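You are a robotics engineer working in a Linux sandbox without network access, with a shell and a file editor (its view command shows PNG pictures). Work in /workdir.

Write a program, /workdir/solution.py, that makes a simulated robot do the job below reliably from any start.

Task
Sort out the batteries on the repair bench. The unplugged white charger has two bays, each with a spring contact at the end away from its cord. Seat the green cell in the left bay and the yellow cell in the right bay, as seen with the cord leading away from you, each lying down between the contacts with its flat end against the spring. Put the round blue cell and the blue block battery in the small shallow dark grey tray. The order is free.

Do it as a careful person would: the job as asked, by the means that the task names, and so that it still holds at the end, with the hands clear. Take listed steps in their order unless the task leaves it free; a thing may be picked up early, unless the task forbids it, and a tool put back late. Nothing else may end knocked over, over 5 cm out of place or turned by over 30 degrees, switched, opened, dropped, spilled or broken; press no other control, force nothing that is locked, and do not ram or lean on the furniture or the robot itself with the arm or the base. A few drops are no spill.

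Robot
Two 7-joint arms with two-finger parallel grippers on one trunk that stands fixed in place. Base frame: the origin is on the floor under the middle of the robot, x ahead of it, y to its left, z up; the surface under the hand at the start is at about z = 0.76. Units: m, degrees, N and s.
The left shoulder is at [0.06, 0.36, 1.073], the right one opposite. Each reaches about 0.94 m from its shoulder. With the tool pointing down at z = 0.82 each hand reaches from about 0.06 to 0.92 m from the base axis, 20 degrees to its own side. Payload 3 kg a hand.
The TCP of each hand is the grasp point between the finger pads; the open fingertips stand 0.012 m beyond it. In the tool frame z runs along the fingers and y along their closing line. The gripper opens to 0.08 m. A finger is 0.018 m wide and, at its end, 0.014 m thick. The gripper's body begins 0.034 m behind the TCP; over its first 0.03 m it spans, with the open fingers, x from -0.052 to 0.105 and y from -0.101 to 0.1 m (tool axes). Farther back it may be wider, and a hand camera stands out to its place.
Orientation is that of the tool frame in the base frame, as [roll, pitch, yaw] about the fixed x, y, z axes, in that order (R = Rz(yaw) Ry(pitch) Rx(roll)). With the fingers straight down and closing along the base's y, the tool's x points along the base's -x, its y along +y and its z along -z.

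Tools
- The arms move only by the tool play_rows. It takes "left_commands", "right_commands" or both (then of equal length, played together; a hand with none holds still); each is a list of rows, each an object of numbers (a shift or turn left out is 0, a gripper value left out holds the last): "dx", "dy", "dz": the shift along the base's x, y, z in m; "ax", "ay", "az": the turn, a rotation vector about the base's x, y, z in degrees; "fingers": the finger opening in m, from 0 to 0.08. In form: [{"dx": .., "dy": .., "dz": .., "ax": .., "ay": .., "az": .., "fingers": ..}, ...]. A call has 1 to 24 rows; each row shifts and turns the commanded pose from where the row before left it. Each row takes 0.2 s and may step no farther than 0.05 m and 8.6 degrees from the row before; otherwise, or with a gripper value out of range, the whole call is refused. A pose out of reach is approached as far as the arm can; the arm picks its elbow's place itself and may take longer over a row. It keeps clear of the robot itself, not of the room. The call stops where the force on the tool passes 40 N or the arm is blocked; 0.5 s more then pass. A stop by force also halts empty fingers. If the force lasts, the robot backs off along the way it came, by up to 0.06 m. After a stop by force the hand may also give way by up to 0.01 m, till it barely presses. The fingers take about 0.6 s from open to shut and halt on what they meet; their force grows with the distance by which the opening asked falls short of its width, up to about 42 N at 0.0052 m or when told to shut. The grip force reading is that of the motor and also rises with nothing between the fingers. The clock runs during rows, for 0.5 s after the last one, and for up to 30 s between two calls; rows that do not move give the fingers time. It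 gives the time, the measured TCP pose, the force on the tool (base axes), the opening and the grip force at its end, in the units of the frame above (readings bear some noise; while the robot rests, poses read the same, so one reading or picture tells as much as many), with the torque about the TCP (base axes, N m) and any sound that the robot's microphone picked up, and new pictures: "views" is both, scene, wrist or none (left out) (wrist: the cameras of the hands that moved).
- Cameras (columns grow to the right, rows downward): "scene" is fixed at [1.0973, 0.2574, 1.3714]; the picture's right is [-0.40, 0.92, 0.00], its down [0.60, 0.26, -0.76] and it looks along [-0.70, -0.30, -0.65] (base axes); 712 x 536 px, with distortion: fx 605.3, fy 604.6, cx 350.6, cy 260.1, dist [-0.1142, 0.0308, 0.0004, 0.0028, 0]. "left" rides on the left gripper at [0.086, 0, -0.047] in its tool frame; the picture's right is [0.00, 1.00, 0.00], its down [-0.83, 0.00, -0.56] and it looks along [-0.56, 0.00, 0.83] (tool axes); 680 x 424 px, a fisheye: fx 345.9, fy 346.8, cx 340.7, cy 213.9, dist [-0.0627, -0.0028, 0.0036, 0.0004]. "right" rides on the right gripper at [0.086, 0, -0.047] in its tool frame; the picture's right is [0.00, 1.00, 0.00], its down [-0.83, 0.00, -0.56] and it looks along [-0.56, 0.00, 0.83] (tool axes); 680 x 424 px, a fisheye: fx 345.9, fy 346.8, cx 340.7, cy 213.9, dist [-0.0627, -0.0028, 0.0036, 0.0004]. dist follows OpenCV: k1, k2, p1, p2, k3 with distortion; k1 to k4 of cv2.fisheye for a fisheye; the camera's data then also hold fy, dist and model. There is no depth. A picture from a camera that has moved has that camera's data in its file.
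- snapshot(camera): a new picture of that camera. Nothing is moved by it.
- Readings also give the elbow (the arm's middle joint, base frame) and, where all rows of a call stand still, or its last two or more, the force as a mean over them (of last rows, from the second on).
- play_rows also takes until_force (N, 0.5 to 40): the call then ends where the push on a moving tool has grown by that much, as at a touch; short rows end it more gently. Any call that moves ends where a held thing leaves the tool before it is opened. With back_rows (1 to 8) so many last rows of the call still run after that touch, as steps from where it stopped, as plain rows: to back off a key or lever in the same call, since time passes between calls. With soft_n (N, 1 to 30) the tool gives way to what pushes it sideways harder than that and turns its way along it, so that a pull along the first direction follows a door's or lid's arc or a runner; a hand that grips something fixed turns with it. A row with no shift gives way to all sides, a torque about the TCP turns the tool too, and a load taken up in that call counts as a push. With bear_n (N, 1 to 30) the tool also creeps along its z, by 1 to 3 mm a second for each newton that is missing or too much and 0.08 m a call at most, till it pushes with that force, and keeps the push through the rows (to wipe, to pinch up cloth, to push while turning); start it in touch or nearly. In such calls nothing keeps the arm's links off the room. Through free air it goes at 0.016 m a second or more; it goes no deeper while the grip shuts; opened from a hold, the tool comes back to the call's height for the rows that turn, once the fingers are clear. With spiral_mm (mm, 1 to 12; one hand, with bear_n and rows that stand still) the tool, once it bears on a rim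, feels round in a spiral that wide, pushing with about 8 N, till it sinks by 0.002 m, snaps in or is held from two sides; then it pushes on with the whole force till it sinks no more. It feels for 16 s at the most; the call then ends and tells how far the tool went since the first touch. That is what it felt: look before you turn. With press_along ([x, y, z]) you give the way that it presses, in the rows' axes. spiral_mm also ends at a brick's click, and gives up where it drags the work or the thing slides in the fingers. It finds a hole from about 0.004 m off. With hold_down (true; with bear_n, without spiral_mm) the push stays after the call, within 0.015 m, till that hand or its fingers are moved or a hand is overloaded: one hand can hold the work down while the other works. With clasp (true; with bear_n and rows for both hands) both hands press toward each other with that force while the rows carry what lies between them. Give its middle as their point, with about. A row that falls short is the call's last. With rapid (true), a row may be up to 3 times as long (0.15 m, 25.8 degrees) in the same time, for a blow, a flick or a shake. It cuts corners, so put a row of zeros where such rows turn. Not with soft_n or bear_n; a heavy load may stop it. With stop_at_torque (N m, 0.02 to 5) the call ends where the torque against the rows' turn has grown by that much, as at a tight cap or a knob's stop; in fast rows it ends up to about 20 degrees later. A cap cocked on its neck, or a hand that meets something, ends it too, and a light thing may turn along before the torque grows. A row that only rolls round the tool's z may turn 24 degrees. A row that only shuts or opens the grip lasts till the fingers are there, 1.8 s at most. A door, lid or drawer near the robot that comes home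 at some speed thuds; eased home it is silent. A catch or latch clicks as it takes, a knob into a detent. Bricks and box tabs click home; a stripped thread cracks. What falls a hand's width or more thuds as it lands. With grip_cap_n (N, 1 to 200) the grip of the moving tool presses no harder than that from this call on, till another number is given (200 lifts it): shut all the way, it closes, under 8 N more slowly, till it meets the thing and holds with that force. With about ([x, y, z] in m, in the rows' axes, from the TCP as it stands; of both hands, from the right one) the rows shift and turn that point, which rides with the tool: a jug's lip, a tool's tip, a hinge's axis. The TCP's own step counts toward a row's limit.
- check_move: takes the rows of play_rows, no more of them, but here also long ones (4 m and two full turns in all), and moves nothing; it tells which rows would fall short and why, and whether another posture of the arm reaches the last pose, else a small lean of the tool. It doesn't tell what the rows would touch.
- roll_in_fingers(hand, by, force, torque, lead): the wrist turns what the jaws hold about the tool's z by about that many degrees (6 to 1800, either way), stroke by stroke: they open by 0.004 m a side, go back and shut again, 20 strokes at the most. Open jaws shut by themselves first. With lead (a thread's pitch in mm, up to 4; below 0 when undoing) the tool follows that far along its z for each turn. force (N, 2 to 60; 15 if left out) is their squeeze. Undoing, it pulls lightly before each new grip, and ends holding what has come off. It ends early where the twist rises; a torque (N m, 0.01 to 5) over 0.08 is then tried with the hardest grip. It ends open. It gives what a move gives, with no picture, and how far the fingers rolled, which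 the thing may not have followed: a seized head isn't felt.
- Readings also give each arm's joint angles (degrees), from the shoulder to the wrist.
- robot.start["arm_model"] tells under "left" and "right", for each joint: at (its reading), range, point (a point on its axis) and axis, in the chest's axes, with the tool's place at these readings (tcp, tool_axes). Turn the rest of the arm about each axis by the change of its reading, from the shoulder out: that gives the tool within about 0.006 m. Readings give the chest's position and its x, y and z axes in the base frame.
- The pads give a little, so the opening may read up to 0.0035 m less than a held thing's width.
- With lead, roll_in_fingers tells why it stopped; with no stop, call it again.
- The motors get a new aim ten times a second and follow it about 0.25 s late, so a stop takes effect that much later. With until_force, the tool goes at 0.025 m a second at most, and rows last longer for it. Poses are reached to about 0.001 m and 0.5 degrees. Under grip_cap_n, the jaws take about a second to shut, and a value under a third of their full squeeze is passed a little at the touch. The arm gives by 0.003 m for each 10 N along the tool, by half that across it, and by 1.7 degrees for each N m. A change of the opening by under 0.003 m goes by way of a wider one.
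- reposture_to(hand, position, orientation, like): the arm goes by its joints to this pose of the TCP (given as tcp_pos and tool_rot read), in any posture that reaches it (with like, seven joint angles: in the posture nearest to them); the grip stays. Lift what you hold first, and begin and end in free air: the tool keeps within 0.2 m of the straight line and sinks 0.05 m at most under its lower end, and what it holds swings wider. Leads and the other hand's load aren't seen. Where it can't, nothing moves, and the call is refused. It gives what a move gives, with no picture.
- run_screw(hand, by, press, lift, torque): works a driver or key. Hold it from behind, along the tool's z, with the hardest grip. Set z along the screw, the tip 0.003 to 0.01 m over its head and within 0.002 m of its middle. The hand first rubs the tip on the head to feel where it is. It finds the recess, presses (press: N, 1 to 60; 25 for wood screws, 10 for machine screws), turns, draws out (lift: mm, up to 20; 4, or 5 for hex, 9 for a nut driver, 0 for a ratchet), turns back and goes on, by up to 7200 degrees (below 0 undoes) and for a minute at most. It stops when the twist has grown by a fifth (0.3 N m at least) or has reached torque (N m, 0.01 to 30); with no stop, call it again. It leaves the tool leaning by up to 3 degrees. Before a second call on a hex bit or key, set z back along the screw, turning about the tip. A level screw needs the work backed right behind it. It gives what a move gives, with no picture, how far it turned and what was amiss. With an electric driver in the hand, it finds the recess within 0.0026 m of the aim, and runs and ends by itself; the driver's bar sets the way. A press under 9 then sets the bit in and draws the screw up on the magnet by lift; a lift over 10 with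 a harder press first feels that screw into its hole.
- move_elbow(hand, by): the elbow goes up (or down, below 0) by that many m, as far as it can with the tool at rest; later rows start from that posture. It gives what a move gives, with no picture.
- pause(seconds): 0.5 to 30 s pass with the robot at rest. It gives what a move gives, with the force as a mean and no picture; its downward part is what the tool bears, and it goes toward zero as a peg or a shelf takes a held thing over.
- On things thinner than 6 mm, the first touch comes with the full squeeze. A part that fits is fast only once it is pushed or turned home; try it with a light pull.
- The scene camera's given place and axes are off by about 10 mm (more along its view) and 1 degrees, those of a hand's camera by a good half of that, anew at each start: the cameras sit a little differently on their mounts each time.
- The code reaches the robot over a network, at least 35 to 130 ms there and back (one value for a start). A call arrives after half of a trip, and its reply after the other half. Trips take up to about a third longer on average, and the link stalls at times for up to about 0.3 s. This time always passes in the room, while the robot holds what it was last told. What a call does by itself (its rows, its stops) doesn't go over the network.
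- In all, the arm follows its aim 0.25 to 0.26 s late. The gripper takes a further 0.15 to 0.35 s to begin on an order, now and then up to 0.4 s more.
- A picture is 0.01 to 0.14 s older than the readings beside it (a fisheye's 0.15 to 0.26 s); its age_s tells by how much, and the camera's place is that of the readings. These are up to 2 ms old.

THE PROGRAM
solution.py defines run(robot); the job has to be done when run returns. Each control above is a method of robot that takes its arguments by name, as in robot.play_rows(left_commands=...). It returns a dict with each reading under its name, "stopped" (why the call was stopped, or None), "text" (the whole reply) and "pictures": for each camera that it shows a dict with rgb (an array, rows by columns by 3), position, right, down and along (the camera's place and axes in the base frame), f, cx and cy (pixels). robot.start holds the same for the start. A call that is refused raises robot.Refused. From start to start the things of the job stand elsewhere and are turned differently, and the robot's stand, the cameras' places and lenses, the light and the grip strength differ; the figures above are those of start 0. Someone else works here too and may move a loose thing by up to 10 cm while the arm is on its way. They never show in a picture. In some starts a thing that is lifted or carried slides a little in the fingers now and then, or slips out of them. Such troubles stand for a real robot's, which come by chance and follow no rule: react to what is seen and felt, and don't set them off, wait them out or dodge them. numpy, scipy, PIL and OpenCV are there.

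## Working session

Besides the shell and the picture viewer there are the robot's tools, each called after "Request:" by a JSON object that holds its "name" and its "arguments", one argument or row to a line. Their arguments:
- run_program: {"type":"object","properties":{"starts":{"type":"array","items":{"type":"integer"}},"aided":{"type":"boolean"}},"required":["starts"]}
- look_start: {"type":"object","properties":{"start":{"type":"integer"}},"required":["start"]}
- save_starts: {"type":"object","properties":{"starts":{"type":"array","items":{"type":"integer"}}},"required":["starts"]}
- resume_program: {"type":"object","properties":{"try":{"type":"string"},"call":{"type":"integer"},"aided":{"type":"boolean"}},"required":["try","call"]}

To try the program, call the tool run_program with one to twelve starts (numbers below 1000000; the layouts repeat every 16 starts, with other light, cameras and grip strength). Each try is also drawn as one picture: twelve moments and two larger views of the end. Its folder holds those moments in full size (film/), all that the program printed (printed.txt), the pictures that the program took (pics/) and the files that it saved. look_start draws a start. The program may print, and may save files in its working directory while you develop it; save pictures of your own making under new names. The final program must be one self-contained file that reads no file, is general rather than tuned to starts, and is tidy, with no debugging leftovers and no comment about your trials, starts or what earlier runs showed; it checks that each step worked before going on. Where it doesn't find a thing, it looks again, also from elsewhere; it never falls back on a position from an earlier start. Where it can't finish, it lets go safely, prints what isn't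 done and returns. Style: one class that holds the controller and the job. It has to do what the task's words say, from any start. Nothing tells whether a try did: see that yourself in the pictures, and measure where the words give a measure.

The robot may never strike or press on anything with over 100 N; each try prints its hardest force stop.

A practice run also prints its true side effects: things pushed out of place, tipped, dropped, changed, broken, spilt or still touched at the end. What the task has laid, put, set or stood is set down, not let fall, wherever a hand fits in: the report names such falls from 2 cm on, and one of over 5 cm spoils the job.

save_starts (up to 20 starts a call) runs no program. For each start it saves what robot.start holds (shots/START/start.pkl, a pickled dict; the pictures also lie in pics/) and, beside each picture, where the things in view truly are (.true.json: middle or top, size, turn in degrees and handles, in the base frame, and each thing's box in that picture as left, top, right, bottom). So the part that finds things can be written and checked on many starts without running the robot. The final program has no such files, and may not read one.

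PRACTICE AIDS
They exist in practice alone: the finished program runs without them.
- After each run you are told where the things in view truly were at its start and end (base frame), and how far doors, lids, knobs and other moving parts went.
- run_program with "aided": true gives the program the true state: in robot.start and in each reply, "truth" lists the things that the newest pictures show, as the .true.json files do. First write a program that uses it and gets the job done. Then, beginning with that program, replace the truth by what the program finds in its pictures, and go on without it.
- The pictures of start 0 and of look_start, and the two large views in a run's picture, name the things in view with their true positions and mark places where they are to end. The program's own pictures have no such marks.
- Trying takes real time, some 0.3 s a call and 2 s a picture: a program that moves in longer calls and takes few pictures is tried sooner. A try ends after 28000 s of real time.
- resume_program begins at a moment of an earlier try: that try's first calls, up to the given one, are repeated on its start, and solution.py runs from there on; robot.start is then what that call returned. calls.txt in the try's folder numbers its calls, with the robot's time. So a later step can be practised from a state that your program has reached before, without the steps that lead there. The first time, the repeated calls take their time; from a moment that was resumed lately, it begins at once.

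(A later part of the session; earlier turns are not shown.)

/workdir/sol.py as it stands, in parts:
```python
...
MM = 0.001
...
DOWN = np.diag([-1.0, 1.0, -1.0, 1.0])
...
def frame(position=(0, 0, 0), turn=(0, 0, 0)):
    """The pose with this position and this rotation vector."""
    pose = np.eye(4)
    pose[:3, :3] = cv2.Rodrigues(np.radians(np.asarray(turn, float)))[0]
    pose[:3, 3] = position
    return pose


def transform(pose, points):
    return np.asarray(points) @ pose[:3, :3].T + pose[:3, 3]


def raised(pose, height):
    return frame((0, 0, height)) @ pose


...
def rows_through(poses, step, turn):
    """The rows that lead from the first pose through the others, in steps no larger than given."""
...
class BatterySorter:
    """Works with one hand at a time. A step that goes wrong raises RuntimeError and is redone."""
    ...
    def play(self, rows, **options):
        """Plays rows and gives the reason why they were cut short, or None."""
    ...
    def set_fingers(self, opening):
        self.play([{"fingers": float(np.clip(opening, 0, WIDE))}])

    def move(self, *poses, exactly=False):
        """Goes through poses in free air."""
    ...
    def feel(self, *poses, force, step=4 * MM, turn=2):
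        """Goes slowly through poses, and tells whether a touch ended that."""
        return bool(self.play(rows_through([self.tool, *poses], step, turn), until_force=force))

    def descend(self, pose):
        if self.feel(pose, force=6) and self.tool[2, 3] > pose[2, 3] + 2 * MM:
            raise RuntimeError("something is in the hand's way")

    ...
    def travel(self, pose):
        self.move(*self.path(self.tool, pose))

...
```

View /workdir/v/a.png

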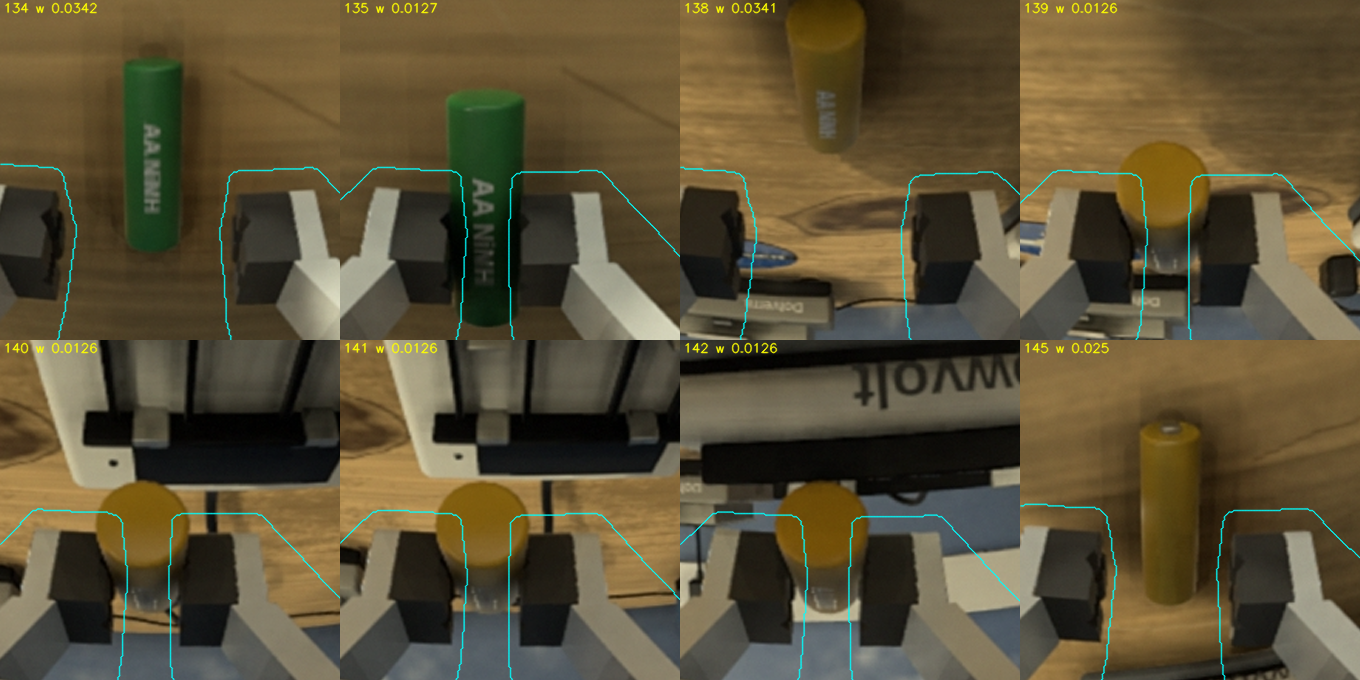

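```bash
cd /workdir && cat > e5.py <<'E'

def run(robot):
    s = BatterySorter(robot)
    robot.snapshot(camera='right')
    s.play([{}])
    near = np.array([0.71, -0.18, 0.767])
    def cell():
        t = min((t for t in s.readings['truth'] if t['name'] == 'rechargeable cell'), key=lambda t: norm(np.array(t['centre']) - near))
        return t
    def rel():
        t = cell(); p = transform(inv(s.tool), t['centre']) * 1000
        return f"{s.readings['time']:.0f}s({p[0]:.0f},{p[2]:.0f} h{(t['foot_top_z'][1]-t['foot_top_z'][0])*1000:.0f} w{s.opening*1000:.1f})"
    for k in range(14):
        th = (0, 28, 0, 20)[k % 4]
        t = cell(); near = np.array(t['centre'])
        yaw = (t['yaw'] + 90 - 100) % 180 + 100 - (180 if (t['yaw'] + 90 - 100) % 180 > 110 else 0)
        a = np.radians(th); back = 0.012 + 0.009 * np.tan(a) - 0.006 / np.cos(a)
        tool = frame((*near[:2], 0.7671), (0, 0, yaw)) @ frame(turn=(0, th, 0)) @ DOWN @ frame((0, 0, -back))
        try:
            s.travel(tool); s.set_fingers(0.034); s.move(raised(tool, 0.02), exactly=True); s.descend(tool); s.set_fingers(0)
            out = [rel()]
            for d in ((0, 0, .035), (0, 0, .035), (0, 0, .06), (0, -.04, .06), (0, -.08, .06), (0, -.04, .06), (0, 0, .06), (0, 0, 0.01)):
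                st = s.play(rows_through([s.tool, frame(d) @ tool], 0.01, 6))
                out.append(rel())
                if st: out.append('LEFT'); break
            else:
                s.feel(raised(tool, -0.002), force=3, step=MM)
            s.set_fingers(0.034); s.play([{}] * 5)
            print(th, *out, cell()['centre'], np.round(s.readings['right_joint angles'][:3]))
        except RuntimeError as e:
            print(k, e)
E
cat sol.py e5.py > solution.py
```

```text
(no output)
```

Request:
{"name": "run_program", "arguments": {
  "starts": [0,1],
  "aided": true
}}

```text
start 0: the program ran to its end; ended at 321 s after 237 calls; force stops 1, the hardest at 40 N; side effects: none; picture: runs/009_start0/film.png
truly, at the start (base frame, m): rechargeable cell middle [0.717, 0.187, 0.767], turned -129.0 degrees; left charger bay top [0.758, -0.025, 0.786], turned -90.0 degrees; rechargeable cell middle [0.71, -0.18, 0.767], turned -90.0 degrees; right charger bay top [0.758, -0.075, 0.786], turned -90.0 degrees; rechargeable cell middle [0.632, -0.185, 0.767], turned 111.0 degrees; cell tray top [0.477, 0.128, 0.764], turned -35.0 degrees; block battery middle [0.654, 0.119, 0.784], turned -179.0 degrees; right spring contact middle [0.733, -0.075, 0.793], slid to -0.0 (shut 0.0, open 0.005); cell tray middle [0.477, 0.128, 0.766], turned -35.0 degrees; left spring contact middle [0.733, -0.025, 0.793], slid to -0.0 (shut 0.0, open 0.005); battery charger middle [0.78, -0.05, 0.779], turned -90.0 degrees; lesson disc middle [0.895, -0.395, 0.761], turned -50.0 degrees; music disc middle [0.95, -0.265, 0.761], turned -90.0 degrees; tool drawer middle [0.58, 0.285, 0.623], slid to 0.0 (shut 0.0, open 0.32); lead drawer middle [0.58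, -0.385, 0.623], slid to 0.0 (shut 0.0, open 0.32); pliers middle [0.774, 0.525, 0.768], turned -62.0 degrees
truly, at the end (base frame, m): rechargeable cell middle [0.717, 0.187, 0.767], turned -129.0 degrees; left charger bay top [0.758, -0.025, 0.786], turned -90.0 degrees; rechargeable cell middle [0.711, -0.202, 0.767], turned 89.0 degrees; right charger bay top [0.758, -0.075, 0.786], turned -90.0 degrees; rechargeable cell middle [0.632, -0.185, 0.767], turned 111.0 degrees; cell tray top [0.477, 0.128, 0.764], turned -35.0 degrees; block battery middle [0.654, 0.119, 0.784], turned -179.0 degrees; right spring contact middle [0.733, -0.075, 0.793], slid to -0.0 (shut 0.0, open 0.005); battery charger middle [0.78, -0.05, 0.779], turned -90.0 degrees; left spring contact middle [0.733, -0.025, 0.793], slid to -0.0 (shut 0.0, open 0.005); music disc middle [0.95, -0.265, 0.761], turned -90.0 degrees; lead drawer middle [0.58, -0.385, 0.623], slid to 0.0 (shut 0.0, open 0.32); lesson disc middle [0.895, -0.395, 0.761], turned -50.0 degrees; cell tray middle [0.477, 0.128, 0.766], turned -35.0 degrees; battery charger cord middle [0.979, -0.049, 0.784]; tool drawer middle [0.58, 0.285, 0.623], slid to 0.0 (shut 0.0, open 0.32)
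truly, parts that move: right spring contact slides from 0 (shut) to 5 (open) mm: -0 at the start, -0 to -0 on the way, -0 at the end; left spring contact slides from 0 (shut) to 5 (open) mm: -0 at the start, -0 to -0 on the way, -0 at the end; tool drawer slides from 0 (shut) to 320 (open) mm: 0 at the start, 0 to 0 on the way, 0 at the end; lead drawer slides from 0 (shut) to 320 (open) mm: 0 at the start, 0 to 0 on the way, 0 at the end
 w12.6) 64s(0,8 h15 w12.6) [0.709, -0.21, 0.767] [-12.  50.  28.]
20 78s(1,9 h14 w12.7) 79s(1,9 h15 w12.7) 80s(1,9 h14 w12.7) 81s(1,9 h14 w12.7) 83s(1,9 h14 w12.7) 84s(-96,38 h14 w12.7) 86s(1,9 h15 w12.7) 87s(1,9 h14 w12.7) 89s(1,9 h14 w12.7) [0.711, -0.21, 0.767] [-4. 44. 14.]
0 102s(1,6 h14 w12.9) 103s(1,6 h15 w12.9) 104s(1,6 h14 w12.9) 105s(1,6 h14 w12.9) 106s(0,6 h14 w12.9) 108s(-82,68 h14 w12.9) 109s(0,6 h15 w12.9) 110s(1,5 h15 w12.9) 112s(0,6 h14 w12.9) [0.711, -0.21, 0.767] [-13.  50.  28.]
28 126s(1,10 h14 w12.7) 127s(1,11 h14 w12.7) 128s(1,11 h15 w12.7) 129s(1,11 h14 w12.7) 130s(1,11 h14 w12.7) 132s(-100,25 h14 w12.7) 134s(1,11 h15 w12.7) 135s(0,11 h15 w12.7) 137s(-7,24 h14 w0.0) LEFT [0.711, -0.209, 0.767] [ 5. 41.  3.]
0 147s(-0,6 h14 w12.9) 149s(-1,6 h15 w12.9) 150s(-1,6 h14 w12.9) 151s(-1,7 h15 w12.9) 152s(-2,66 h15 w0.0) LEFT [0.71, -0.22, 0.767] [-19.  43.  32.]
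20 163s(-1,9 h14 w12.6) 164s(-1,9 h14 w12.6) 165s(-1,9 h14 w12.6) 166s(-1,9 h14 w12.6) 168s(-0,9 h15 w12.6) 169s(-95,37 h14 w12.6) 171s(-1,9 h14 w12.6) 172s(-1,9 h14 w12.6) 174s(-0,9 h14 w12.6) [0.71, -0.219, 0.767] [-6. 44. 15.]
0 187s(-0,7 h14 w12.9) 189s(0,7 h14 w12.9) 190s(-1,7 h14 w12.9) 191s(0,7 h14 w12.9) 192s(-0,7 h14 w12.9) 194s(-80,66 h14 w12.9) 195s(-0,7 h14 w12.9) 197s(-0,7 h14 w12.9) 198s(0,7 h14 w12.9) [0.709, -0.218, 0.767] [-14.  50.  29.]
28 212s(-0,10 h14 w12.9) 213s(-1,10 h15 w12.9) 214s(0,10 h15 w12.9) 215s(-0,11 h14 w12.9) 216s(-1,10 h14 w12.9) 218s(-98,26 h14 w12.9) 220s(-1,11 h14 w12.9) 221s(-0,10 h14 w12.9) 223s(-1,11 h15 w12.9) [0.709, -0.218, 0.767] [ 5. 43.  1.]
0 236s(-0,5 h14 w12.8) 237s(0,6 h14 w12.8) 238s(0,5 h15 w12.8) 239s(0,5 h15 w12.8) 241s(0,5 h14 w12.8) 242s(-79,67 h14 w12.8) 244s(-0,6 h15 w12.8) 245s(0,5 h15 w12.8) 247s(-0,6 h14 w12.8) [0.709, -0.219, 0.767] [-14.  50.  29.]
20 261s(-0,8 h14 w12.6) 262s(-0,8 h14 w12.6) 263s(0,8 h14 w12.6) 264s(-1,8 h14 w12.6) 266s(-0,9 h14 w12.6) 267s(-96,38 h14 w12.6) 268s(-1,9 h15 w12.6) 270s(-0,8 h14 w12.6) 272s(-5,21 h16 w0.0) [0.708, -0.199, 0.767] [-7. 42. 16.]
0 282s(1,6 h20 w13.1) 283s(1,6 h20 w13.1) 284s(1,6 h20 w13.1) 285s(0,6 h20 w13.1) 286s(1,5 h19 w13.1) 288s(-78,66 h14 w13.1) 290s(-0,6 h20 w13.1) 291s(0,6 h20 w13.1) 292s(1,6 h20 w13.1) [0.71, -0.2, 0.767] [-12.  51.  30.]
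28 304s(0,10 h20 w13.0) 306s(1,10 h19 w13.0) 306s(1,10 h20 w13.0) 308s(1,10 h20 w13.0) 309s(1,10 h19 w13.0) 310s(-99,26 h14 w13.0) 312s(0,11 h19 w13.0) 314s(1,10 h19 w13.0) 315s(1,11 h20 w13.0) [0.711, -0.202, 0.767] [ 6. 44.  2.]

start 1: the program ran to its end; ended at 343 s after 245 calls; force stops 1, the hardest at 40 N; side effects: none; picture: runs/009_start1/film.png
truly, at the start (base frame, m): rechargeable cell middle [0.697, 0.184, 0.767], turned -149.0 degrees; left charger bay top [0.758, -0.025, 0.786], turned -90.0 degrees; rechargeable cell middle [0.71, -0.18, 0.767], turned -90.0 degrees; right charger bay top [0.758, -0.075, 0.786], turned -90.0 degrees; rechargeable cell middle [0.635, -0.161, 0.767], turned 4.0 degrees; cell tray top [0.541, -0.232, 0.764], turned 45.0 degrees; block battery middle [0.473, 0.103, 0.784], turned 120.0 degrees; cell tray middle [0.541, -0.232, 0.766], turned 45.0 degrees; left spring contact middle [0.733, -0.025, 0.793], slid to -0.0 (shut 0.0, open 0.005); right spring contact middle [0.733, -0.075, 0.793], slid to -0.0 (shut 0.0, open 0.005); battery charger middle [0.78, -0.05, 0.779], turned -90.0 degrees; lead drawer middle [0.58, -0.385, 0.623], slid to 0.0 (shut 0.0, open 0.32)
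truly, at the end (base frame, m): rechargeable cell middle [0.697, 0.184, 0.767], turned -149.0 degrees; left charger bay top [0.758, -0.025, 0.786], turned -90.0 degrees; rechargeable cell middle [0.712, -0.222, 0.767], turned -91.0 degrees; right charger bay top [0.758, -0.075, 0.786], turned -90.0 degrees; rechargeable cell middle [0.635, -0.161, 0.767], turned 4.0 degrees; cell tray top [0.541, -0.232, 0.764], turned 45.0 degrees; block battery middle [0.473, 0.103, 0.784], turned 120.0 degrees; right spring contact middle [0.733, -0.075, 0.793], slid to -0.0 (shut 0.0, open 0.005); battery charger middle [0.78, -0.05, 0.779], turned -90.0 degrees; left spring contact middle [0.733, -0.025, 0.793], slid to -0.0 (shut 0.0, open 0.005); cell tray middle [0.541, -0.232, 0.766], turned 45.0 degrees; music disc middle [0.95, -0.265, 0.761], turned -90.0 degrees; lesson disc middle [0.895, -0.395, 0.761], turned -50.0 degrees; lead drawer middle [0.58, -0.385, 0.623], slid to 0.0 (shut 0.0, open 0.32); battery charger cord middle [0.979, -0.049, 0.784]; battery charger plug middle [1.007, -0.063, 0.777], turned 69.0 degrees
truly, parts that move: left spring contact slides from 0 (shut) to 5 (open) mm: -0 at the start, -0 to -0 on the way, -0 at the end; right spring contact slides from 0 (shut) to 5 (open) mm: -0 at the start, -0 to -0 on the way, -0 at the end; lead drawer slides from 0 (shut) to 320 (open) mm: 0 at the start, 0 to 0 on the way, 0 at the end
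 73s(1,5 h14 w13.2) [0.712, -0.179, 0.767] [-3. 49. 20.]
20 88s(1,10 h14 w13.1) 89s(0,11 h14 w13.1) 90s(1,10 h14 w13.1) 91s(0,11 h14 w13.1) 93s(1,11 h15 w13.1) 94s(-94,38 h14 w13.1) 96s(1,11 h14 w13.1) 97s(1,10 h14 w13.1) 99s(0,10 h14 w13.1) [0.714, -0.179, 0.767] [ 7. 44.  6.]
0 112s(1,6 h14 w12.9) 114s(1,6 h14 w12.9) 115s(1,6 h14 w12.9) 116s(0,6 h14 w12.9) 117s(-1,67 h15 w0.2) 118s(-1,66 h15 w0.2) LEFT [0.713, -0.197, 0.767] [-9. 42. 24.]
28 128s(1,12 h15 w12.7) 130s(1,11 h15 w12.7) 131s(1,12 h15 w12.7) 132s(-0,11 h15 w12.7) 133s(1,11 h15 w12.7) 135s(-100,26 h14 w12.7) 137s(1,12 h15 w12.7) 138s(1,11 h15 w12.7) 140s(1,11 h14 w12.7) [0.713, -0.196, 0.767] [17. 44. -8.]
0 154s(0,7 h14 w13.0) 155s(0,8 h14 w13.0) 156s(0,8 h14 w13.0) 157s(1,8 h15 w13.0) 159s(0,8 h14 w13.0) 161s(-80,66 h14 w13.0) 162s(0,7 h14 w13.0) 164s(1,8 h15 w13.0) 166s(0,8 h14 w13.0) [0.714, -0.197, 0.767] [-7. 49. 24.]
20 179s(-0,9 h14 w12.7) 181s(0,9 h14 w12.7) 181s(0,8 h15 w12.7) 183s(-1,9 h14 w12.7) 184s(0,9 h14 w12.7) 186s(-97,37 h14 w12.7) 187s(-0,8 h15 w12.7) 189s(-0,9 h14 w12.7) 190s(-0,9 h14 w12.7) [0.713, -0.197, 0.767] [ 2. 44.  9.]
0 204s(-1,5 h14 w12.9) 205s(-0,5 h15 w12.9) 206s(-1,6 h15 w12.9) 207s(-0,5 h14 w12.9) 208s(-0,5 h14 w12.9) 210s(-80,65 h14 w12.9) 211s(-0,5 h14 w12.9) 213s(-1,5 h14 w12.9) 215s(-0,5 h14 w12.9) [0.713, -0.197, 0.767] [-8. 50. 25.]
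28 230s(-2,10 h14 w12.9) 232s(-3,10 h14 w12.9) 232s(-2,10 h14 w12.9) 234s(-3,11 h14 w12.9) 235s(-2,10 h14 w12.9) 236s(-99,27 h14 w12.9) 238s(-3,11 h14 w12.9) 240s(-2,10 h14 w12.9) 241s(-2,10 h14 w12.9) [0.712, -0.196, 0.767] [12. 44. -4.]
0 255s(-0,7 h14 w12.9) 257s(0,8 h14 w12.9) 257s(0,8 h15 w12.9) 259s(-0,8 h14 w12.9) 260s(0,8 h14 w12.9) 262s(-79,68 h14 w12.9) 263s(-0,8 h14 w12.9) 264s(-0,8 h14 w12.9) 266s(0,8 h15 w12.9) [0.712, -0.195, 0.767] [-9. 50. 26.]
20 279s(1,8 h14 w13.1) 281s(0,8 h15 w13.1) 282s(0,8 h14 w13.1) 283s(0,8 h14 w13.1) 284s(0,8 h15 w13.1) 286s(-95,38 h14 w13.1) 288s(0,8 h14 w13.1) 289s(0,8 h15 w13.1) 291s(0,8 h14 w13.1) [0.712, -0.194, 0.767] [-1. 44. 12.]
0 305s(-1,7 h14 w13.0) 306s(-1,7 h14 w13.0) 307s(-1,6 h15 w13.0) 308s(-1,6 h15 w13.0) 310s(-0,6 h14 w13.0) 311s(-80,67 h14 w13.0) 313s(-1,7 h14 w13.0) 314s(-1,7 h14 w13.0) 316s(-1,7 h14 w13.0) [0.711, -0.195, 0.767] [-10.  50.  27.]
28 330s(1,10 h14 w13.2) 331s(-2,14 h15 w12.5) 332s(-2,14 h15 w12.5) 333s(-2,14 h15 w12.5) 335s(-2,15 h15 w12.5) 336s(-97,28 h14 w12.5) 338s(-2,14 h15 w12.5) 340s(-26,64 h17 w0.0) LEFT [0.712, -0.222, 0.767] [ 4. 35.  6.]
```

```bash
cd /workdir; ls runs; cat runs/009*/printed.txt runs/010*/printed.txt
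```

```text
002_start0
003_start0
004_start0
005_start0
008_start0
009_start0
009_start1
0 14s(0,6 h14 w13.0) 16s(0,7 h14 w13.0) 16s(1,7 h15 w13.0) 17s(1,7 h15 w13.0) 19s(-0,65 h14 w0.0) 20s(0,66 h14 w0.0) LEFT [0.71, -0.212, 0.767] [-15.  43.  30.]
28 29s(-0,10 h14 w13.0) 30s(0,10 h13 w13.0) 31s(0,10 h14 w13.0) 32s(0,10 h14 w13.0) 34s(-0,10 h14 w13.0) 35s(-96,26 h14 w13.0) 37s(-0,10 h14 w13.0) 38s(0,10 h14 w13.0) 40s(-0,11 h14 w13.0) [0.71, -0.21, 0.767] [ 9. 43. -3.]
0 54s(0,6 h14 w12.6) 55s(0,6 h14 w12.6) 56s(1,6 h14 w12.6) 57s(-0,6 h14 w12.6) 58s(0,6 h14 w12.6) 60s(-80,66 h14 w12.6) 62s(0,6 h14 w12.6) 63s(0,8 h15 w12.6) 64s(0,8 h15 w12.6) [0.709, -0.21, 0.767] [-12.  50.  28.]
20 78s(1,9 h14 w12.7) 79s(1,9 h15 w12.7) 80s(1,9 h14 w12.7) 81s(1,9 h14 w12.7) 83s(1,9 h14 w12.7) 84s(-96,38 h14 w12.7) 86s(1,9 h15 w12.7) 87s(1,9 h14 w12.7) 89s(1,9 h14 w12.7) [0.711, -0.21, 0.767] [-4. 44. 14.]
0 102s(1,6 h14 w12.9) 103s(1,6 h15 w12.9) 104s(1,6 h14 w12.9) 105s(1,6 h14 w12.9) 106s(0,6 h14 w12.9) 108s(-82,68 h14 w12.9) 109s(0,6 h15 w12.9) 110s(1,5 h15 w12.9) 112s(0,6 h14 w12.9) [0.711, -0.21, 0.767] [-13.  50.  28.]
28 126s(1,10 h14 w12.7) 127s(1,11 h14 w12.7) 128s(1,11 h15 w12.7) 129s(1,11 h14 w12.7) 130s(1,11 h14 w12.7) 132s(-100,25 h14 w12.7) 134s(1,11 h15 w12.7) 135s(0,11 h15 w12.7) 137s(-7,24 h14 w0.0) LEFT [0.711, -0.209, 0.767] [ 5. 41.  3.]
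0 147s(-0,6 h14 w12.9) 149s(-1,6 h15 w12.9) 150s(-1,6 h14 w12.9) 151s(-1,7 h15 w12.9) 152s(-2,66 h15 w0.0) LEFT [0.71, -0.22, 0.767] [-19.  43.  32.]
20 163s(-1,9 h14 w12.6) 164s(-1,9 h14 w12.6) 165s(-1,9 h14 w12.6) 166s(-1,9 h14 w12.6) 168s(-0,9 h15 w12.6) 169s(-95,37 h14 w12.6) 171s(-1,9 h14 w12.6) 172s(-1,9 h14 w12.6) 174s(-0,9 h14 w12.6) [0.71, -0.219, 0.767] [-6. 44. 15.]
0 187s(-0,7 h14 w12.9) 189s(0,7 h14 w12.9) 190s(-1,7 h14 w12.9) 191s(0,7 h14 w12.9) 192s(-0,7 h14 w12.9) 194s(-80,66 h14 w12.9) 195s(-0,7 h14 w12.9) 197s(-0,7 h14 w12.9) 198s(0,7 h14 w12.9) [0.709, -0.218, 0.767] [-14.  50.  29.]
28 212s(-0,10 h14 w12.9) 213s(-1,10 h15 w12.9) 214s(0,10 h15 w12.9) 215s(-0,11 h14 w12.9) 216s(-1,10 h14 w12.9) 218s(-98,26 h14 w12.9) 220s(-1,11 h14 w12.9) 221s(-0,10 h14 w12.9) 223s(-1,11 h15 w12.9) [0.709, -0.218, 0.767] [ 5. 43.  1.]
0 236s(-0,5 h14 w12.8) 237s(0,6 h14 w12.8) 238s(0,5 h15 w12.8) 239s(0,5 h15 w12.8) 241s(0,5 h14 w12.8) 242s(-79,67 h14 w12.8) 244s(-0,6 h15 w12.8) 245s(0,5 h15 w12.8) 247s(-0,6 h14 w12.8) [0.709, -0.219, 0.767] [-14.  50.  29.]
20 261s(-0,8 h14 w12.6) 262s(-0,8 h14 w12.6) 263s(0,8 h14 w12.6) 264s(-1,8 h14 w12.6) 266s(-0,9 h14 w12.6) 267s(-96,38 h14 w12.6) 268s(-1,9 h15 w12.6) 270s(-0,8 h14 w12.6) 272s(-5,21 h16 w0.0) [0.708, -0.199, 0.767] [-7. 42. 16.]
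0 282s(1,6 h20 w13.1) 283s(1,6 h20 w13.1) 284s(1,6 h20 w13.1) 285s(0,6 h20 w13.1) 286s(1,5 h19 w13.1) 288s(-78,66 h14 w13.1) 290s(-0,6 h20 w13.1) 291s(0,6 h20 w13.1) 292s(1,6 h20 w13.1) [0.71, -0.2, 0.767] [-12.  51.  30.]
28 304s(0,10 h20 w13.0) 306s(1,10 h19 w13.0) 306s(1,10 h20 w13.0) 308s(1,10 h20 w13.0) 309s(1,10 h19 w13.0) 310s(-99,26 h14 w13.0) 312s(0,11 h19 w13.0) 314s(1,10 h19 w13.0) 315s(1,11 h20 w13.0) [0.711, -0.202, 0.767] [ 6. 44.  2.]
0 12s(-1,6 h14 w13.2) 14s(-0,6 h14 w13.2) 14s(-1,6 h14 w13.2) 16s(-1,6 h14 w13.2) 17s(-1,6 h14 w13.2) 19s(-74,65 h14 w13.2) 20s(-0,6 h15 w13.2) 22s(-1,6 h14 w13.2) 23s(-0,7 h15 w13.2) [0.71, -0.18, 0.767] [-3. 49. 20.]
28 37s(1,10 h14 w12.9) 39s(1,11 h14 w12.9) 40s(0,10 h14 w12.9) 41s(1,11 h14 w12.9) 42s(1,10 h14 w12.9) 44s(-96,27 h14 w12.9) 45s(1,11 h14 w12.9) 46s(0,10 h14 w12.9) 48s(0,10 h14 w12.9) [0.711, -0.18, 0.767] [ 20.  44. -10.]
0 62s(1,6 h14 w13.2) 64s(0,6 h14 w13.2) 64s(0,6 h14 w13.2) 66s(1,6 h14 w13.2) 67s(1,6 h15 w13.2) 69s(-77,66 h14 w13.2) 70s(1,6 h14 w13.2) 72s(1,6 h14 w13.2) 73s(1,5 h14 w13.2) [0.712, -0.179, 0.767] [-3. 49. 20.]
20 88s(1,10 h14 w13.1) 89s(0,11 h14 w13.1) 90s(1,10 h14 w13.1) 91s(0,11 h14 w13.1) 93s(1,11 h15 w13.1) 94s(-94,38 h14 w13.1) 96s(1,11 h14 w13.1) 97s(1,10 h14 w13.1) 99s(0,10 h14 w13.1) [0.714, -0.179, 0.767] [ 7. 44.  6.]
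0 112s(1,6 h14 w12.9) 114s(1,6 h14 w12.9) 115s(1,6 h14 w12.9) 116s(0,6 h14 w12.9) 117s(-1,67 h15 w0.2) 118s(-1,66 h15 w0.2) LEFT [0.713, -0.197, 0.767] [-9. 42. 24.]
28 128s(1,12 h15 w12.7) 130s(1,11 h15 w12.7) 131s(1,12 h15 w12.7) 132s(-0,11 h15 w12.7) 133s(1,11 h15 w12.7) 135s(-100,26 h14 w12.7) 137s(1,12 h15 w12.7) 138s(1,11 h15 w12.7) 140s(1,11 h14 w12.7) [0.713, -0.196, 0.767] [17. 44. -8.]
0 154s(0,7 h14 w13.0) 155s(0,8 h14 w13.0) 156s(0,8 h14 w13.0) 157s(1,8 h15 w13.0) 159s(0,8 h14 w13.0) 161s(-80,66 h14 w13.0) 162s(0,7 h14 w13.0) 164s(1,8 h15 w13.0) 166s(0,8 h14 w13.0) [0.714, -0.197, 0.767] [-7. 49. 24.]
20 179s(-0,9 h14 w12.7) 181s(0,9 h14 w12.7) 181s(0,8 h15 w12.7) 183s(-1,9 h14 w12.7) 184s(0,9 h14 w12.7) 186s(-97,37 h14 w12.7) 187s(-0,8 h15 w12.7) 189s(-0,9 h14 w12.7) 190s(-0,9 h14 w12.7) [0.713, -0.197, 0.767] [ 2. 44.  9.]
0 204s(-1,5 h14 w12.9) 205s(-0,5 h15 w12.9) 206s(-1,6 h15 w12.9) 207s(-0,5 h14 w12.9) 208s(-0,5 h14 w12.9) 210s(-80,65 h14 w12.9) 211s(-0,5 h14 w12.9) 213s(-1,5 h14 w12.9) 215s(-0,5 h14 w12.9) [0.713, -0.197, 0.767] [-8. 50. 25.]
28 230s(-2,10 h14 w12.9) 232s(-3,10 h14 w12.9) 232s(-2,10 h14 w12.9) 234s(-3,11 h14 w12.9) 235s(-2,10 h14 w12.9) 236s(-99,27 h14 w12.9) 238s(-3,11 h14 w12.9) 240s(-2,10 h14 w12.9) 241s(-2,10 h14 w12.9) [0.712, -0.196, 0.767] [12. 44. -4.]
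0 255s(-0,7 h14 w12.9) 257s(0,8 h14 w12.9) 257s(0,8 h15 w12.9) 259s(-0,8 h14 w12.9) 260s(0,8 h14 w12.9) 262s(-79,68 h14 w12.9) 263s(-0,8 h14 w12.9) 264s(-0,8 h14 w12.9) 266s(0,8 h15 w12.9) [0.712, -0.195, 0.767] [-9. 50. 26.]
20 279s(1,8 h14 w13.1) 281s(0,8 h15 w13.1) 282s(0,8 h14 w13.1) 283s(0,8 h14 w13.1) 284s(0,8 h15 w13.1) 286s(-95,38 h14 w13.1) 288s(0,8 h14 w13.1) 289s(0,8 h15 w13.1) 291s(0,8 h14 w13.1) [0.712, -0.194, 0.767] [-1. 44. 12.]
0 305s(-1,7 h14 w13.0) 306s(-1,7 h14 w13.0) 307s(-1,6 h15 w13.0) 308s(-1,6 h15 w13.0) 310s(-0,6 h14 w13.0) 311s(-80,67 h14 w13.0) 313s(-1,7 h14 w13.0) 314s(-1,7 h14 w13.0) 316s(-1,7 h14 w13.0) [0.711, -0.195, 0.767] [-10.  50.  27.]
28 330s(1,10 h14 w13.2) 331s(-2,14 h15 w12.5) 332s(-2,14 h15 w12.5) 333s(-2,14 h15 w12.5) 335s(-2,15 h15 w12.5) 336s(-97,28 h14 w12.5) 338s(-2,14 h15 w12.5) 340s(-26,64 h17 w0.0) LEFT [0.712, -0.222, 0.767] [ 4. 35.  6.]cat: 'runs/010*/printed.txt': No such file or directory
```

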